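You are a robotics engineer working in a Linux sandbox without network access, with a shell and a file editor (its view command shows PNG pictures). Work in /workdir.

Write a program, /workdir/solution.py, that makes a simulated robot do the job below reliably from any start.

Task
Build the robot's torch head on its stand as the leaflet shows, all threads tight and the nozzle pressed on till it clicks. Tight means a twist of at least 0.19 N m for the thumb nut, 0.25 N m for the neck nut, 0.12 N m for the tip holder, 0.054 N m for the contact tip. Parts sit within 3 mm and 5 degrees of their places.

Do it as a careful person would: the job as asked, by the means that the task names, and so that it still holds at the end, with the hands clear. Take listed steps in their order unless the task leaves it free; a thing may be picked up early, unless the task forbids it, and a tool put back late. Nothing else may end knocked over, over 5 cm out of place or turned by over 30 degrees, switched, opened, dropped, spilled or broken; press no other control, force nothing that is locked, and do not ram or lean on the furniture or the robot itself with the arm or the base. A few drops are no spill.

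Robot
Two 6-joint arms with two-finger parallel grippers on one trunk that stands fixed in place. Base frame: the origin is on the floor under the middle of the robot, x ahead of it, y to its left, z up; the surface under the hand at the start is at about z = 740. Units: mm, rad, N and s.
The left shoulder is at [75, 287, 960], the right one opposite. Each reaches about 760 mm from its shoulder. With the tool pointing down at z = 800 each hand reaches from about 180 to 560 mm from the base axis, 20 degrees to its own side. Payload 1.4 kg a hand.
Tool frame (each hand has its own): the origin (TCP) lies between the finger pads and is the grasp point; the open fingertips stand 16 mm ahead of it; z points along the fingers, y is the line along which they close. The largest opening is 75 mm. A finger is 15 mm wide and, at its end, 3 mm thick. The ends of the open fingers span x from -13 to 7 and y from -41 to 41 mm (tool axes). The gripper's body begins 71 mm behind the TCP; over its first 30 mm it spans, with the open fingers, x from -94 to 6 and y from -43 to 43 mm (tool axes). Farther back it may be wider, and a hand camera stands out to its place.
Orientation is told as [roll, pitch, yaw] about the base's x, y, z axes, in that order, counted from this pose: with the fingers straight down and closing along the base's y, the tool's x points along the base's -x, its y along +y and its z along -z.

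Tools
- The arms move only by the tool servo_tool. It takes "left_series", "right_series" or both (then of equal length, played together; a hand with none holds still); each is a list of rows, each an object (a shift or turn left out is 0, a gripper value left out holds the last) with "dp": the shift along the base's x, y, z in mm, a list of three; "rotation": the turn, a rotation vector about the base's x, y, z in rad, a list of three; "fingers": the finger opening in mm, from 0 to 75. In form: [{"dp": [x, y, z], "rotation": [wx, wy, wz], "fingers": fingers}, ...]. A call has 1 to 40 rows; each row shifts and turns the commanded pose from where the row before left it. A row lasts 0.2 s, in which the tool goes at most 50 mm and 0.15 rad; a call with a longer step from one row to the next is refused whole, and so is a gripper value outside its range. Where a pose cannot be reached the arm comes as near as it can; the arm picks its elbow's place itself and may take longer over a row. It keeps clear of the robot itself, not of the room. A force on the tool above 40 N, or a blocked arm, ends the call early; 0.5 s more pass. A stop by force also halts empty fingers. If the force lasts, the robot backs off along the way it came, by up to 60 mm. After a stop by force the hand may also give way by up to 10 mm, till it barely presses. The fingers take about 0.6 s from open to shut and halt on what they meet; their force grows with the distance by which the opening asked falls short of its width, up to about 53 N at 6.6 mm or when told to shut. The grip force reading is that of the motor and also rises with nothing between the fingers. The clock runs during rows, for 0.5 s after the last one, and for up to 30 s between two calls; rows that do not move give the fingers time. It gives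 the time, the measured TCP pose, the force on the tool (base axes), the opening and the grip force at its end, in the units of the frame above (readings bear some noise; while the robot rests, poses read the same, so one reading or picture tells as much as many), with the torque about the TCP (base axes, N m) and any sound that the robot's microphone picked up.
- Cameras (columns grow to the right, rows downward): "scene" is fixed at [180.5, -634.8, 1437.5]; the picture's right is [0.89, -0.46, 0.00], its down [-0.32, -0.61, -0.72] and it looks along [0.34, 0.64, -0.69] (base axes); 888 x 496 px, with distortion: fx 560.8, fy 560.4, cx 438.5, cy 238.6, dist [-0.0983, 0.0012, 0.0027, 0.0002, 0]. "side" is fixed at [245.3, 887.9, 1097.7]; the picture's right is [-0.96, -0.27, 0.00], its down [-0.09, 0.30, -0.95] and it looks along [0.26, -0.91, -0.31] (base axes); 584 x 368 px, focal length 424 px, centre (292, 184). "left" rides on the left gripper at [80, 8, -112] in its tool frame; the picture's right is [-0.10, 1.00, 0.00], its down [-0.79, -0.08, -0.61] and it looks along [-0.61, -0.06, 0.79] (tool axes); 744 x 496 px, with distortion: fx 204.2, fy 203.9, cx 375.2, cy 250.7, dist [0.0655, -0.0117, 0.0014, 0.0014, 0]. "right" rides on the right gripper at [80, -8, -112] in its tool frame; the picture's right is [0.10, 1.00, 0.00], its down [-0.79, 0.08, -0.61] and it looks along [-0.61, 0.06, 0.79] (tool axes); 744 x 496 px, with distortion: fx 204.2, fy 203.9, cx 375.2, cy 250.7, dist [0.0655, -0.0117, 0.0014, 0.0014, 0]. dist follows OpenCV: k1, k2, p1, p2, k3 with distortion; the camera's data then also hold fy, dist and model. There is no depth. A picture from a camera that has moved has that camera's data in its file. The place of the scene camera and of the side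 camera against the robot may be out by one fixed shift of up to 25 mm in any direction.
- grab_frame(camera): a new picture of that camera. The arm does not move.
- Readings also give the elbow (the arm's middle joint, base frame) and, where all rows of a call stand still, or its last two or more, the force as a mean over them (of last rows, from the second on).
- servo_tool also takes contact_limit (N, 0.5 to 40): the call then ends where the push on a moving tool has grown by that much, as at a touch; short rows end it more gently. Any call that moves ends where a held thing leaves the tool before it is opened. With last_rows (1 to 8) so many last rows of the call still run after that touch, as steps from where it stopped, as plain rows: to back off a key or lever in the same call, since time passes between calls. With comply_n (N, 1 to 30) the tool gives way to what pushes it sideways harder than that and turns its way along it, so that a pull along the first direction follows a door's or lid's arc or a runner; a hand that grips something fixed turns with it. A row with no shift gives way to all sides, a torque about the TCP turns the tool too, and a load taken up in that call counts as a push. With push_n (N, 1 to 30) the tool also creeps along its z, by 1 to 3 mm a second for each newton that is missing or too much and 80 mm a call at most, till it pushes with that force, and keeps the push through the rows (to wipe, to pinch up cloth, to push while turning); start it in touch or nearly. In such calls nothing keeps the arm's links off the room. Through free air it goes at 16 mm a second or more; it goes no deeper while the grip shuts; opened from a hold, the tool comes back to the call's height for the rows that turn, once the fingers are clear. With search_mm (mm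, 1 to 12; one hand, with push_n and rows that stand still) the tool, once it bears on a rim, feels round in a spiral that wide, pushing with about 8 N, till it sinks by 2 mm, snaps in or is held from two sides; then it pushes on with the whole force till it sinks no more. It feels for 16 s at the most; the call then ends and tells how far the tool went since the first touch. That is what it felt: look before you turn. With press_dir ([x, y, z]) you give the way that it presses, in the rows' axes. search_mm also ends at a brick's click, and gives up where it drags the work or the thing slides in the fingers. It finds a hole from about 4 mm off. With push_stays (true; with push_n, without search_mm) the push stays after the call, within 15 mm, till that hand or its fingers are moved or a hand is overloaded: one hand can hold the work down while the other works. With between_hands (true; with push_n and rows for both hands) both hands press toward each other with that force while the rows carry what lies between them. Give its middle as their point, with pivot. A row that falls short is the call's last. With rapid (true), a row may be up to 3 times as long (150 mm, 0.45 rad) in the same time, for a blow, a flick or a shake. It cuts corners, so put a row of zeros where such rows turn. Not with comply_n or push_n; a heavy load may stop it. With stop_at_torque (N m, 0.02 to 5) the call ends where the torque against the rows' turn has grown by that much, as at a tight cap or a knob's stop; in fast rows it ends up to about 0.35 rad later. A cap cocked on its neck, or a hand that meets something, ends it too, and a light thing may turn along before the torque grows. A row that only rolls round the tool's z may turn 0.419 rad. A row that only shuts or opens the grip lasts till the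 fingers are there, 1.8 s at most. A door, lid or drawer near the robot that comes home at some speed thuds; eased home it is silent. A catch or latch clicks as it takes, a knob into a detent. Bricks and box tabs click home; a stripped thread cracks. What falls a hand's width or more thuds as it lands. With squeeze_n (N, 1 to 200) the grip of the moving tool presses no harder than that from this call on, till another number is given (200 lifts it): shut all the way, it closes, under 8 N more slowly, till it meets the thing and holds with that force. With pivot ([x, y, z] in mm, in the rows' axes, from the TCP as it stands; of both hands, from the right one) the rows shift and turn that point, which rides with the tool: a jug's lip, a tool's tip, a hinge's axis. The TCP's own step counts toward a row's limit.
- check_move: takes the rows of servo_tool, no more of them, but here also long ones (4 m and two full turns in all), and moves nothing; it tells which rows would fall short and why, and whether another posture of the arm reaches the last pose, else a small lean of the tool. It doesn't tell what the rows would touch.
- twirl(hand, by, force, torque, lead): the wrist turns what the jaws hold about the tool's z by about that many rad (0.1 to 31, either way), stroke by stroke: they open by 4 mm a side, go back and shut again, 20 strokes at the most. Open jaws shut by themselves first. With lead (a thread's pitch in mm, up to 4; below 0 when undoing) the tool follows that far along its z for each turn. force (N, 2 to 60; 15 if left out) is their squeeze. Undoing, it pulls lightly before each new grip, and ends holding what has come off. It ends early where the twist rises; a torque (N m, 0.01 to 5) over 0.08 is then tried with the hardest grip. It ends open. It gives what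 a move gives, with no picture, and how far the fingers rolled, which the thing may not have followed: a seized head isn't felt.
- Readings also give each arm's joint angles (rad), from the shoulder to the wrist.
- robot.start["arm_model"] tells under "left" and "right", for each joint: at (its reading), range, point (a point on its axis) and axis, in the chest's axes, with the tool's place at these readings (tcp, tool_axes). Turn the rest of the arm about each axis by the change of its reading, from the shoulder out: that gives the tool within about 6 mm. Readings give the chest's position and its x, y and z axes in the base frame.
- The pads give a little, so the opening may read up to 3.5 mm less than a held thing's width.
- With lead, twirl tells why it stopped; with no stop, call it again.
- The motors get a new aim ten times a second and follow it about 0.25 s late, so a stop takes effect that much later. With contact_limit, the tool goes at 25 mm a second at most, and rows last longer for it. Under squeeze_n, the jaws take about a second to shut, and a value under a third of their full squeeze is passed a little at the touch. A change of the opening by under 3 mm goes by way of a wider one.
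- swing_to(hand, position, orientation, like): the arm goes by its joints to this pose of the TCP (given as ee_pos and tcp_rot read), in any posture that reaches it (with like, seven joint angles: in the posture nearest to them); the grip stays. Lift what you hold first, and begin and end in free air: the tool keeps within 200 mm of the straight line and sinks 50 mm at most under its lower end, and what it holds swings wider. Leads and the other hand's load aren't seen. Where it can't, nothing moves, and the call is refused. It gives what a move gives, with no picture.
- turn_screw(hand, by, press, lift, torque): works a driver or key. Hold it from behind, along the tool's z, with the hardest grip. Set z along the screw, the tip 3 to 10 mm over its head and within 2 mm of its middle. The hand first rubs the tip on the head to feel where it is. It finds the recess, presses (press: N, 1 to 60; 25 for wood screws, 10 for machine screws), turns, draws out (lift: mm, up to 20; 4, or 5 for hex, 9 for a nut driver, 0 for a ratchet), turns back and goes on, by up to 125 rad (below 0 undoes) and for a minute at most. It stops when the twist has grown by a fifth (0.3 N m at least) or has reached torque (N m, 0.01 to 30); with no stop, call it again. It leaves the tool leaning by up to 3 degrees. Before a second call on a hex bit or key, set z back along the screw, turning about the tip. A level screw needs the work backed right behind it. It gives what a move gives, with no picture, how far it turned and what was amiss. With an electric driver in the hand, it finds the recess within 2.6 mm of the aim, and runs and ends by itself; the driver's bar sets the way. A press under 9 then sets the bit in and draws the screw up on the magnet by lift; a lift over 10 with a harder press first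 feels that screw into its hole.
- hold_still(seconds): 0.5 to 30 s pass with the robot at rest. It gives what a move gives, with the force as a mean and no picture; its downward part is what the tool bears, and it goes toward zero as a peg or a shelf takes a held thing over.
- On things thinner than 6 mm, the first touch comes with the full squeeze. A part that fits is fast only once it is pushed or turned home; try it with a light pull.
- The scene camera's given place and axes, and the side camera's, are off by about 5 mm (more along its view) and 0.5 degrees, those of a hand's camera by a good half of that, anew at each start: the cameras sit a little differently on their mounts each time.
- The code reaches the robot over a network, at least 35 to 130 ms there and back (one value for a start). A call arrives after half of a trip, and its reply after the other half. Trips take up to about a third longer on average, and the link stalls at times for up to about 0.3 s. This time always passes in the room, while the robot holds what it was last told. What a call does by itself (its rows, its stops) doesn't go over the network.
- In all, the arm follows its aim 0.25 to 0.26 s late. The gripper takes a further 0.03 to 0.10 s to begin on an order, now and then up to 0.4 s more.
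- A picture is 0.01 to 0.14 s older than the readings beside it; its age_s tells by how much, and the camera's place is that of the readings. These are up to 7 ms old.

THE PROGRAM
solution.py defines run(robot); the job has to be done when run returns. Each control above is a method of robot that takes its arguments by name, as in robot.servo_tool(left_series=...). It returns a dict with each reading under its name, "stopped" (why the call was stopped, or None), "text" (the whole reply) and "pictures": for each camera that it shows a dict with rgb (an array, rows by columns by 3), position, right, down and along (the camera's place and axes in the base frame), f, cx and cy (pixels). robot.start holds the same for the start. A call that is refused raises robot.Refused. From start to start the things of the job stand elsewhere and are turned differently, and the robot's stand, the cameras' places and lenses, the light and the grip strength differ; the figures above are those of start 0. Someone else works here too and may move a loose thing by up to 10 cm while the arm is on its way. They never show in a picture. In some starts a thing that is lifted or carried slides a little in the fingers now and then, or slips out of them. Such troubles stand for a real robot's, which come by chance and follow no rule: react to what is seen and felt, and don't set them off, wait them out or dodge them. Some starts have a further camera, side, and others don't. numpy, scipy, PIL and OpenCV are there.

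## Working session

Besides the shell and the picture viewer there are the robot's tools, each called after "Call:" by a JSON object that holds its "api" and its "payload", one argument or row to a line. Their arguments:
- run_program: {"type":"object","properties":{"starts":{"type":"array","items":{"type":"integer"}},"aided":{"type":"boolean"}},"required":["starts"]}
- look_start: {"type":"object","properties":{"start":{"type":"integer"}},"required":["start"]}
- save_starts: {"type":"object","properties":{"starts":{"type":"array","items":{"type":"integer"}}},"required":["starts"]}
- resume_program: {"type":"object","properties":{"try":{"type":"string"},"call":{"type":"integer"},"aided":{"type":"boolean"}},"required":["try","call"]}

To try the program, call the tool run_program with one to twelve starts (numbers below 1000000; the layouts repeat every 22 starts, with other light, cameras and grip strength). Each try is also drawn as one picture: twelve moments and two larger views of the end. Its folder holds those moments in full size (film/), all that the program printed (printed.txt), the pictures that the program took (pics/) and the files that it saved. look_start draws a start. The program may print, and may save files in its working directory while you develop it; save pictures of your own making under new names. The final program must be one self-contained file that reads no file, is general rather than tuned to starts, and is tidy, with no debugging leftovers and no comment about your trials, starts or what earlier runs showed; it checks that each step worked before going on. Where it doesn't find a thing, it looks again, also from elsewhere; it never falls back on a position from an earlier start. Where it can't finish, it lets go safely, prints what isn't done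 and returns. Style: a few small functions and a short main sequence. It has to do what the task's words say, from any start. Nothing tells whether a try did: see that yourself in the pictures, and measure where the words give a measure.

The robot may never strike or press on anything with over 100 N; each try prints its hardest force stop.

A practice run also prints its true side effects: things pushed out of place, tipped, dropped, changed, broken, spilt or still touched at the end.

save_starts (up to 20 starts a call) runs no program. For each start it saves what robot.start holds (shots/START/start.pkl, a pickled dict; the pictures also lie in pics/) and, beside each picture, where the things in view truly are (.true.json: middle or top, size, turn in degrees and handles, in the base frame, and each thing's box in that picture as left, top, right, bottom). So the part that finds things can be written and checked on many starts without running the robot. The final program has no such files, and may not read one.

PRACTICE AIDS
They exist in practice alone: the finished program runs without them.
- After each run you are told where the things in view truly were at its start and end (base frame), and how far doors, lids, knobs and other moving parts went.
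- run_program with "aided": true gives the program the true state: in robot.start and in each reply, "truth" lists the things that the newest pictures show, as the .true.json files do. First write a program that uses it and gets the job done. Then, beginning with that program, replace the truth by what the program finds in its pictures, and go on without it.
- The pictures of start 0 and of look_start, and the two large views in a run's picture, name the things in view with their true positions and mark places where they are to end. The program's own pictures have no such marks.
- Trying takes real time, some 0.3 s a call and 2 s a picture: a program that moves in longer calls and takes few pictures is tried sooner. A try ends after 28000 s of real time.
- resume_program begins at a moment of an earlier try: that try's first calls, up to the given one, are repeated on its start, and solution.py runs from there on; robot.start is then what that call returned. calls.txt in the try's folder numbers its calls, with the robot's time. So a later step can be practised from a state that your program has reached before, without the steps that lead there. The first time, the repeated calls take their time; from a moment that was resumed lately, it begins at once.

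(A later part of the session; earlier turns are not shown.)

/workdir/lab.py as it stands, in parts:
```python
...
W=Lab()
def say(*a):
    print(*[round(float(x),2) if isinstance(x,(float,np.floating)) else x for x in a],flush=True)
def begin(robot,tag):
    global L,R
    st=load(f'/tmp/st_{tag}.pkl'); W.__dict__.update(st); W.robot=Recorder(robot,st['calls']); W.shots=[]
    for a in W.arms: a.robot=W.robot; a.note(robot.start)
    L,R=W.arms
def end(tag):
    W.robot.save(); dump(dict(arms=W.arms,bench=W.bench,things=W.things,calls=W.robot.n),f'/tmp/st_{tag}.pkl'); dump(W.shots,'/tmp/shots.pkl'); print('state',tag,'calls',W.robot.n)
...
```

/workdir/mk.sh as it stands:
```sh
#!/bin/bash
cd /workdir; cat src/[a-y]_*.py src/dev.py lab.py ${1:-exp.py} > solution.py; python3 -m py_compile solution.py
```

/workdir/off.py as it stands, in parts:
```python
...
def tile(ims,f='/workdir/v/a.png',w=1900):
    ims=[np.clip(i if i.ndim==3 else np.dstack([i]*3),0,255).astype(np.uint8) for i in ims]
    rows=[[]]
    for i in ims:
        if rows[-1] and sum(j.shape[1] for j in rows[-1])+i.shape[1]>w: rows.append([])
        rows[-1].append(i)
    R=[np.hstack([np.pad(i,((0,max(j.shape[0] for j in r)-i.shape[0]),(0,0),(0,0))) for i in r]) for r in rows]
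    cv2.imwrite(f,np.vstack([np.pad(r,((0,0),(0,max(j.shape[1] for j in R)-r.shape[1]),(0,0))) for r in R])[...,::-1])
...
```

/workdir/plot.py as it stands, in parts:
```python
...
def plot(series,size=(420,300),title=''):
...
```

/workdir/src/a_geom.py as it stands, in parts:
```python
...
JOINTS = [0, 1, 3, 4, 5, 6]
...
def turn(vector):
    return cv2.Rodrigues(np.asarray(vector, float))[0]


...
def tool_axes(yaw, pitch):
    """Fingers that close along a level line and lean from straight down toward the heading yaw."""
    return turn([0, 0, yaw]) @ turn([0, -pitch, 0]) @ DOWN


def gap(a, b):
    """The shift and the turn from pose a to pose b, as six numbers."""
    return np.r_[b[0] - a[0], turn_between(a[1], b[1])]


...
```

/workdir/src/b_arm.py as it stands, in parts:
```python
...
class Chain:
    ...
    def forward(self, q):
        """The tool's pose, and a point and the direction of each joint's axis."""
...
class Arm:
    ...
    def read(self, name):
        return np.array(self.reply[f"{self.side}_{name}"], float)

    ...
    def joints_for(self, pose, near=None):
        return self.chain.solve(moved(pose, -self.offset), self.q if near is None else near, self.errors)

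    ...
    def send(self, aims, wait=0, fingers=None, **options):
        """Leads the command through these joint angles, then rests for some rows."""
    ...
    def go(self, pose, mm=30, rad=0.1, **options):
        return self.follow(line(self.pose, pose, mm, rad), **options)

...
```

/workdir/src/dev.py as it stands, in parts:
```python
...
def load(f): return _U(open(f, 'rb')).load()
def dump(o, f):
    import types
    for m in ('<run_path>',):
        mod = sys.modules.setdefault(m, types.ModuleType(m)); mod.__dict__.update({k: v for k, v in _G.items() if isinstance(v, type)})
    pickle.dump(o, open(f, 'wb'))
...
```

View /workdir/v/a.png

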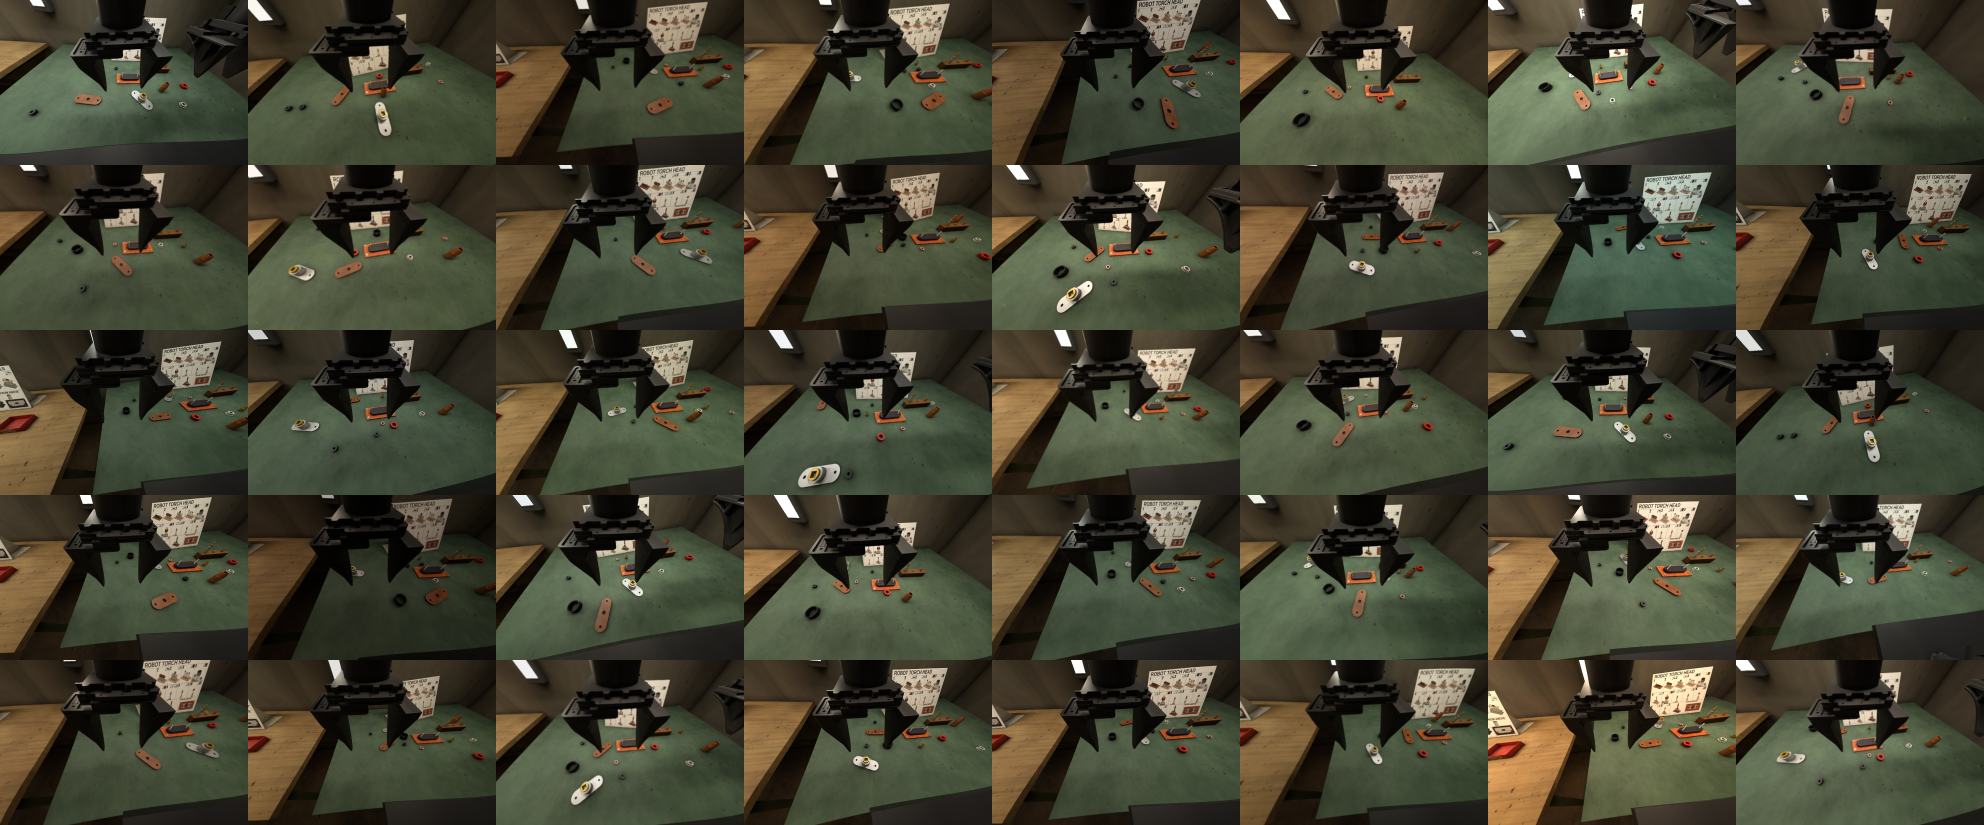

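```bash
cd /workdir && cat > exp.py <<'E'
def run(robot):
    begin(robot,'s2'); out=[]
    try:
        L.aim=L.joints_for(L.pose)
        P=(np.array([490.,70,880]),tool_axes(0.2,0.55)); L.go(P,wait=6); q0=L.aim.copy()
        for j,st in ((0,0.03),(1,0.05),(2,0.05)):
            x=0
            for s,n in ((1,12),(-1,22),(1,16),(-1,6)):
                for i in range(n):
                    x+=s*st; q=q0+np.eye(6)[j]*np.radians(x); L.send([q],1); out.append((j,x,L.read_pose[0],L.q,L.read('joint angles')[JOINTS],L.read('wrist_force')))
        pickle.dump(out,open('/tmp/out.pkl','wb'))
    finally: end('x')
E
./mk.sh
cat > t12.py <<'E'
exec(open('off.py').read()); from plot import plot
out=pickle.load(open('/tmp/out.pkl','rb')); ims=[]; az=np.arctan2(-230,430); T=turn([0,0,az])
for j in range(3):
    o=[r for r in out if r[0]==j]; x=np.array([r[1] for r in o]); p=np.array([r[2] for r in o])@T; p-=p[0]; q=np.degrees([r[4] for r in o]); q-=q[0]
    ims+=[plot([(x,p[:,k]) for k in range(3)],(620,400),f'j{j+1} radial tang z'),plot([(np.arange(len(x)),q[:,k]) for k in range(6)],(620,400),'joints'),plot([(np.arange(len(x)),p[:,k]) for k in range(3)],(620,400),'pos vs i')]
tile([i[...,::-1] for i in ims])
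E
```

```text
(no output)
```

Call:
{"api": "resume_program", "payload": {
  "try": "007_start2",
  "call": 44
}}

```text
start 2: the program ran to its end; ended at 247 s after 169 calls; force stops 0; side effects: none; picture: runs/018_start2/film.png
truly, at the start (base frame, mm): insulating plate middle [276.0, 270.0, 745.0], turned 108.0 degrees; torch body middle [542.0, 234.0, 766.0], turned 31.0 degrees; rubber boot middle [641.0, 386.0, 755.0], turned 47.0 degrees; torch neck middle [570.0, -105.0, 808.0], turned -90.0 degrees; wire liner middle [570.0, -165.0, 768.0], turned -90.0 degrees; insulator sleeve middle [421.0, -171.0, 747.0], turned -28.0 degrees; gas diffuser middle [563.0, 102.0, 746.0], turned -148.0 degrees; thumb nut middle [582.0, 495.0, 749.0], turned -35.0 degrees; thumb nut middle [391.0, 100.0, 749.0], turned 23.0 degrees; neck nut middle [493.0, -252.0, 749.0], turned 111.0 degrees; tip holder middle [492.0, -79.0, 758.0], turned 58.0 degrees; contact tip middle [570.0, -220.0, 791.0], turned -90.0 degrees; gas nozzle middle [368.0, -26.0, 777.0], turned 160.0 degrees
truly, at the end (base frame, mm): insulating plate middle [276.0, 270.0, 745.0], turned 108.0 degrees; torch body middle [542.0, 234.0, 766.0], turned 31.0 degrees; rubber boot middle [641.0, 386.0, 755.0], turned 47.0 degrees; torch neck middle [570.0, -105.0, 808.0], turned -90.0 degrees; wire liner middle [570.0, -165.0, 768.0], turned -90.0 degrees; insulator sleeve middle [421.0, -171.0, 747.0], turned -28.0 degrees; gas diffuser middle [563.0, 102.0, 746.0], turned -148.0 degrees; thumb nut middle [582.0, 495.0, 749.0], turned -35.0 degrees; thumb nut middle [391.0, 100.0, 749.0], turned 23.0 degrees; neck nut middle [493.0, -252.0, 749.0], turned 111.0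 degrees; tip holder middle [492.0, -79.0, 758.0], turned 58.0 degrees; contact tip middle [570.0, -220.0, 791.0], turned -90.0 degrees; gas nozzle middle [368.0, -26.0, 777.0], turned 160.0 degrees; leaflet middle [806.0, 17.0, 873.0], turned -86.0 degrees
state x calls 213
```

```bash
cd /workdir && python3 t12.py
```

```text
(no output)
```

View /workdir/v/a.png

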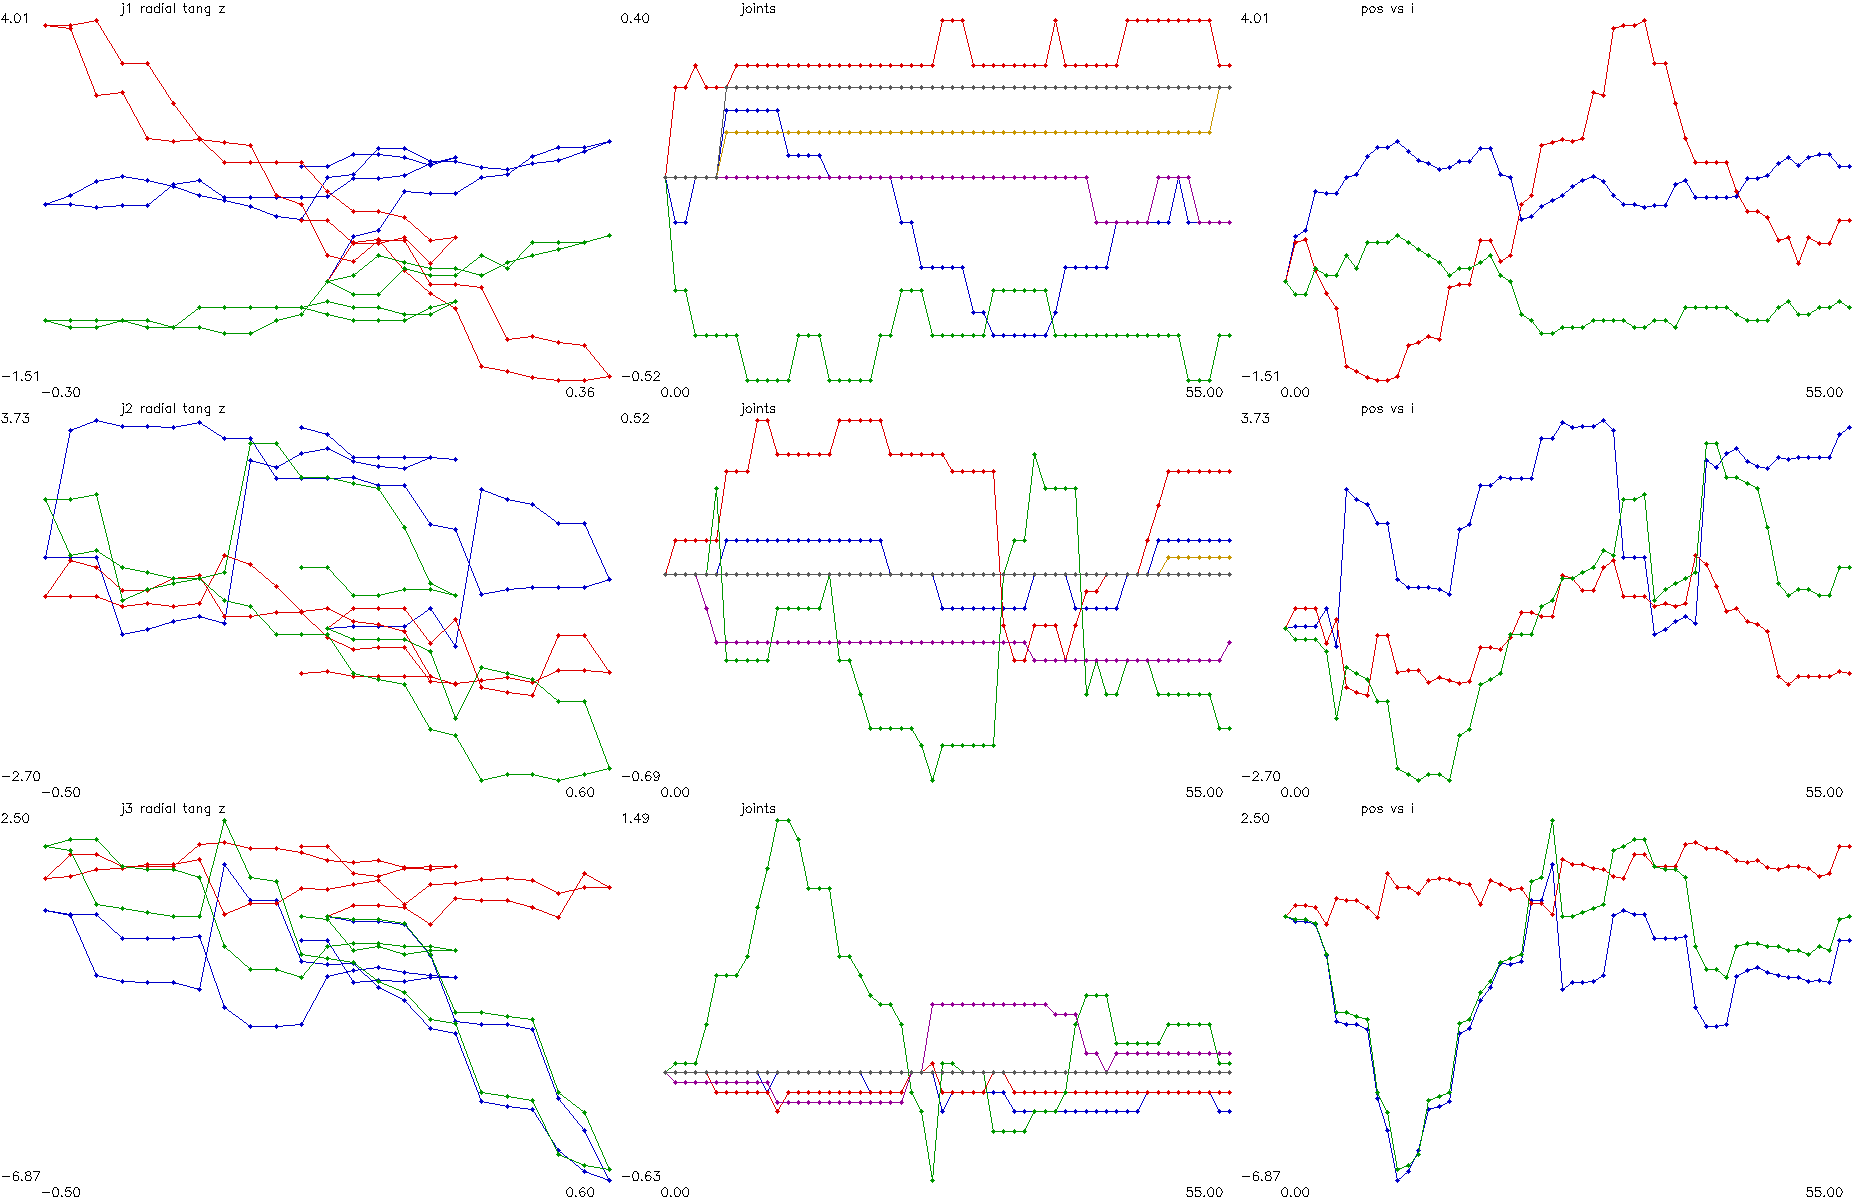

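```bash
cd /workdir && cat > t12.py <<'E'
exec(open('off.py').read()); from plot import plot
out=pickle.load(open('/tmp/out.pkl','rb')); log=pickle.load(open('runs/018_start2/log.pkl','rb'))[2:]
L=load('/tmp/cal2.pkl')[0][0]; ims=[]
tau=[];Q=[];X=[]
for (j,x,p,q,qq,F),(n,k,r) in zip(out,log):
    t,P,D=L.chain.forward(q); J=np.vstack([np.cross(D,t[0]-P).T/1000,D.T]); F=r.get('left_mean force',r['left_wrist_force'])
    tau.append(J.T@np.r_[F,r['left_ft_torque']]); Q.append(np.degrees(q)); X.append(np.eye(6)[j]*x)
tau,Q,X=map(np.array,(tau,Q,X)); Q-=Q[0]; i=np.arange(len(Q))
for j in range(4): ims.append(plot([(i,X[:,j]),(i,Q[:,j]),(i,tau[:,j]*(0.5 if j<3 else 1))],(950,400),f'j{j+1}: cmd(blue) q(red) tau(green)'))
tile([i[...,::-1] for i in ims])
print(log[70][1]); print(log[70][2]['text'])
E
python3 t12.py
```

```text
{'left_series': [{'dp': [0.06585911129246824, -0.040364990698549263, 0.4016616991432329], 'rotation': [-0.0004560191967773191, -0.0007440363174182462, 7.27298976771132e-17]}, {'dp': [0, 0, 0]}]}
clock: 153.9
left_ee_pos: [484.7, 72.9, 871.0]
left_tcp_rot: [0.014, -0.503, 0.176]
left_wrist_force: [0.8, -0.7, 0.5]
left_ft_torque: [-0.04, 0.05, -0.03]
left_opening: 75.0
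left_grasp_force: 0.0
left_joint angles: [0.552, 0.649, 0.0, 1.415, 0.696, 1.908, 0.667]
left_elbow: [212.3, 204.0, 1170.6]
right_ee_pos: [259.3, -480.0, 981.3]
right_tcp_rot: [-0.002, 0.002, -0.503]
right_wrist_force: [-0.2, -0.3, 0.1]
right_ft_torque: [0.01, -0.07, 0.03]
right_opening: 75.0
right_grasp_force: 0.2
right_joint angles: [-0.702, 0.15, 0.0, 1.66, 1.333, 1.573, -0.199]
right_elbow: [105.1, -338.9, 1218.5]
left joints allow a turn about the tool's z of: [2.793, -1.396]
chest position: [-0.0, -0.1, 960.0]
chest axes: [[1.0, 0.0, 0.0], [0.0, 1.0, 0.0], [0.0, 0.0, 1.0]]
```

View /workdir/v/a.png

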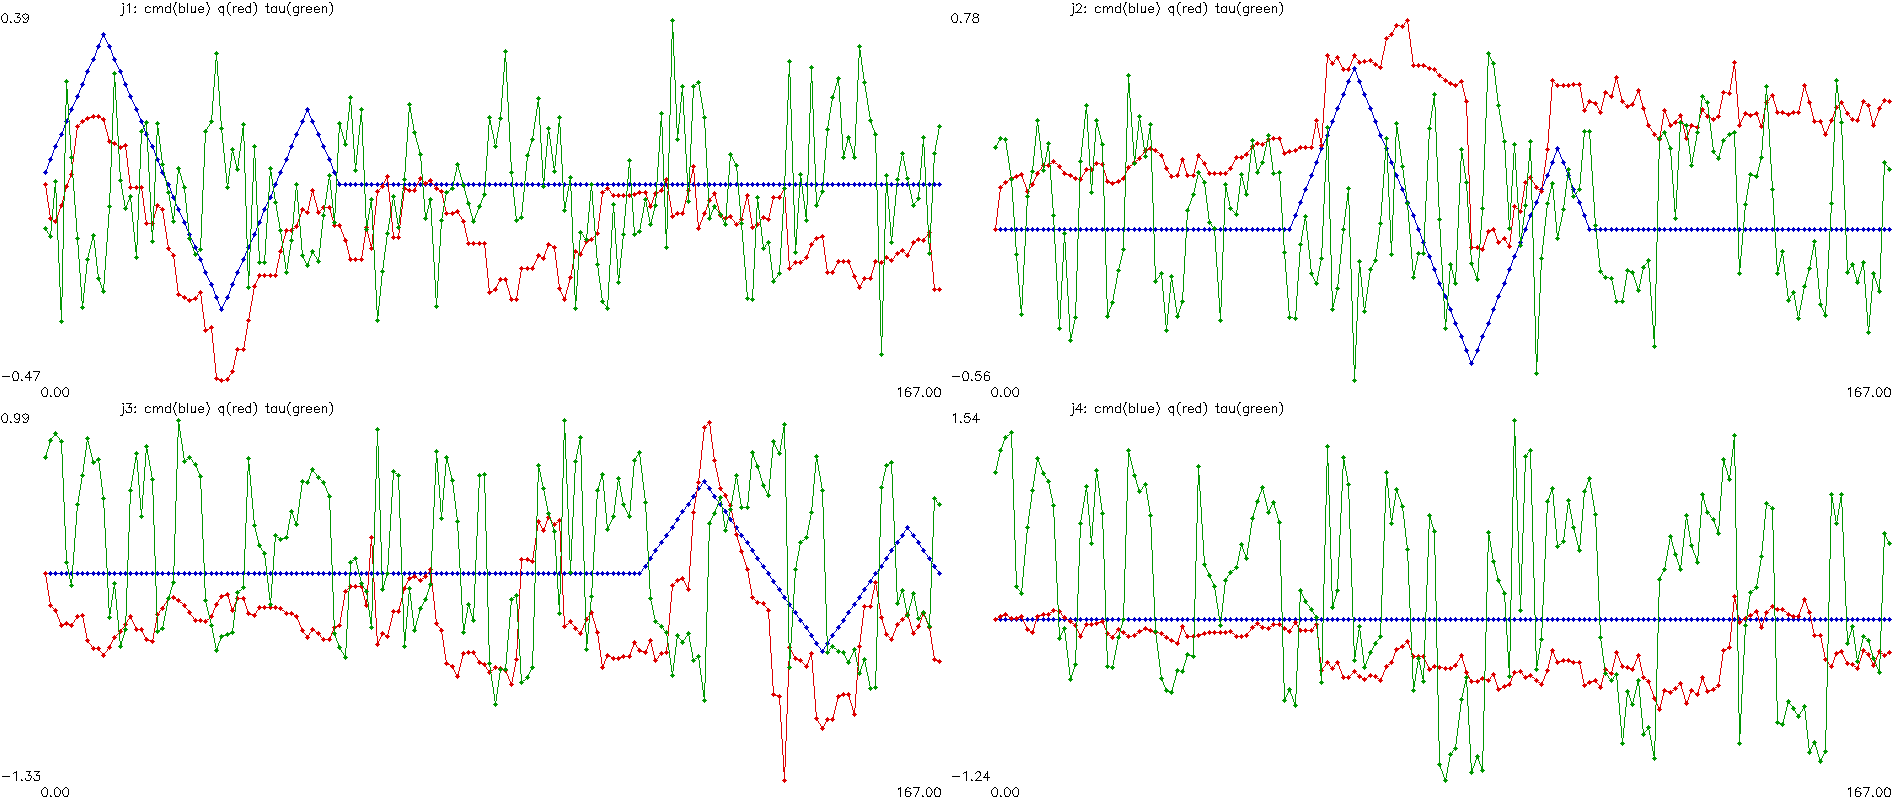

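```bash
cd /workdir && cat > exp.py <<'E'
def run(robot):
    begin(robot,'s2'); out=[]
    try:
        def ok(p,yaw,pitch):
            rows=[]; last=L.read_pose
            for t in ((np.array([380.,p[1],p[2]]),tool_axes(yaw,pitch)),(np.array(p,float),tool_axes(yaw,pitch))):
                s=gap(last,t); last=t; rows.append({'dp':s[:3].tolist(),'rotation':s[3:].tolist()})
            return W.robot.check_move(left_series=rows)
        print(ok([250,285,765],0,0.6)['text']); print({k:v for k,v in ok([250,285,765],0,0.2).items() if k!='text'})
        for y,z,yaw,pitch in ((300,765,0,0),(300,765,0,.3),(300,765,0,.6),(100,765,0,0),(100,765,0,.6),(100,765,-1.57,.6),(500,765,0,.6),(100,850,0,.6),(100,930,0,.6),(300,765,1.57,.5),(0,765,0,.6)):
            lo,hi=140,400
            for i in range(5):
                m=(lo+hi)/2; t=ok([m,y,z],yaw,pitch)['text']
                if 'short' in t or 'not' in t: lo=m; why=t
                else: hi=m
            T=tool_axes(yaw,pitch); p=np.array([hi,y,z]); say(y,z,yaw,pitch,'x min',hi,'cam',p+T@[80,8,-112],'motor',p+T@[-44,0,-166],why[-130:].replace('\n',' '))
    finally: end('x')
E
./mk.sh
```

```text
(no output)
```

Call:
{"api": "resume_program", "payload": {
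  "try": "007_start2",
  "call": 44
}}

```text
start 2: the program ran to its end; ended at 83 s after 57 calls; force stops 0; side effects: none; picture: runs/019_start2/film.png
truly, at the start (base frame, mm): insulating plate middle [276.0, 270.0, 745.0], turned 108.0 degrees; torch body middle [542.0, 234.0, 766.0], turned 31.0 degrees; rubber boot middle [641.0, 386.0, 755.0], turned 47.0 degrees; torch neck middle [570.0, -105.0, 808.0], turned -90.0 degrees; wire liner middle [570.0, -165.0, 768.0], turned -90.0 degrees; insulator sleeve middle [421.0, -171.0, 747.0], turned -28.0 degrees; gas diffuser middle [563.0, 102.0, 746.0], turned -148.0 degrees; thumb nut middle [582.0, 495.0, 749.0], turned -35.0 degrees; thumb nut middle [391.0, 100.0, 749.0], turned 23.0 degrees; neck nut middle [493.0, -252.0, 749.0], turned 111.0 degrees; tip holder middle [492.0, -79.0, 758.0], turned 58.0 degrees; contact tip middle [570.0, -220.0, 791.0], turned -90.0 degrees; gas nozzle middle [368.0, -26.0, 777.0], turned 160.0 degrees
truly, at the end (base frame, mm): insulating plate middle [276.0, 270.0, 745.0], turned 108.0 degrees; torch body middle [542.0, 234.0, 766.0], turned 31.0 degrees; rubber boot middle [641.0, 386.0, 755.0], turned 47.0 degrees; torch neck middle [570.0, -105.0, 808.0], turned -90.0 degrees; wire liner middle [570.0, -165.0, 768.0], turned -90.0 degrees; insulator sleeve middle [421.0, -171.0, 747.0], turned -28.0 degrees; gas diffuser middle [563.0, 102.0, 746.0], turned -148.0 degrees; thumb nut middle [582.0, 495.0, 749.0], turned -35.0 degrees; thumb nut middle [391.0, 100.0, 749.0], turned 23.0 degrees; neck nut middle [493.0, -252.0, 749.0], turned 111.0 degrees; tip holder middle [492.0, -79.0, 758.0], turned 58.0 degrees; contact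 tip middle [570.0, -220.0, 791.0], turned -90.0 degrees; gas nozzle middle [368.0, -26.0, 777.0], turned 160.0 degrees
 posture reaches the last pose from here; it does with the tool turned by [-0.175, 0.192, -0.035] rad about the base axes)", 'pictures': {}}
300 765 0 0 x min 205.0 cam [125. 308. 877.] motor [249. 300. 931.] d; no clear posture reaches the last pose from here; it does with the tool turned by [-0.192, 0.192, 0.0] rad about the base axes)
300 765 0 0.3 x min 294.38 cam [184.85 308.   848.36] motor [287.35 300.   936.59] no clear posture reaches the last pose from here; it does with the tool turned by [-0.175, 0.192, -0.052] rad about the base axes)
300 765 0 0.6 x min 318.75 cam [189.48 308.   812.27] motor [261.33 300.   926.85] no clear posture reaches the last pose from here; it does with the tool turned by [-0.157, 0.192, -0.105] rad about the base axes)
100 765 0 0 x min 172.5 cam [ 92.5 108.  877. ] motor [216.5 100.  931. ]  rad; no clear posture reaches the last pose from here; it does with the tool turned by [0.0, 0.262, 0.0] rad about the base axes)
100 765 0 0.6 x min 318.75 cam [189.48 108.   812.27] motor [261.33 100.   926.85] no clear posture reaches the last pose from here; it does with the tool turned by [-0.157, 0.192, -0.105] rad about the base axes)
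100 765 -1.57 0.6 x min 229.38 cam [237.27 229.27 812.27] motor [229.33 157.42 926.85] ad; no clear posture reaches the last pose from here; it does with the tool turned by [0.0, 0.209, -0.14] rad about the base axes)
500 765 0 0.6 x min 148.12 cam [ 18.86 508.   812.27] motor [ 90.71 500.   926.85] ad; no clear posture reaches the last pose from here; it does with the tool turned by [0.0, 0.209, -0.14] rad about the base axes)
100 850 0 0.6 x min 180.62 cam [ 51.36 108.   897.27] motor [ 123.21  100.   1011.85]  rad; no clear posture reaches the last pose from here; it does with the tool turned by [0.0, 0.524, 0.0] rad about the base axes)
100 930 0 0.6 x min 148.12 cam [ 18.86 108.   977.27] motor [  90.71  100.   1091.85]  rad; no clear posture reaches the last pose from here; it does with the tool turned by [0.0, 0.524, 0.0] rad about the base axes)
300 765 1.57 0.5 x min 229.38 cam [221.28 176.1  824.94] motor [229.34 259.03 931.77]  no clear posture reaches the last pose from here; it does with the tool turned by [-0.192, 0.157, 0.087] rad about the base axes)
0 765 0 0.6 x min 318.75 cam [189.48   8.   812.27] motor [261.33   0.   926.85] no clear posture reaches the last pose from here; it does with the tool turned by [-0.157, 0.192, -0.105] rad about the base axes)
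state x calls 101
```

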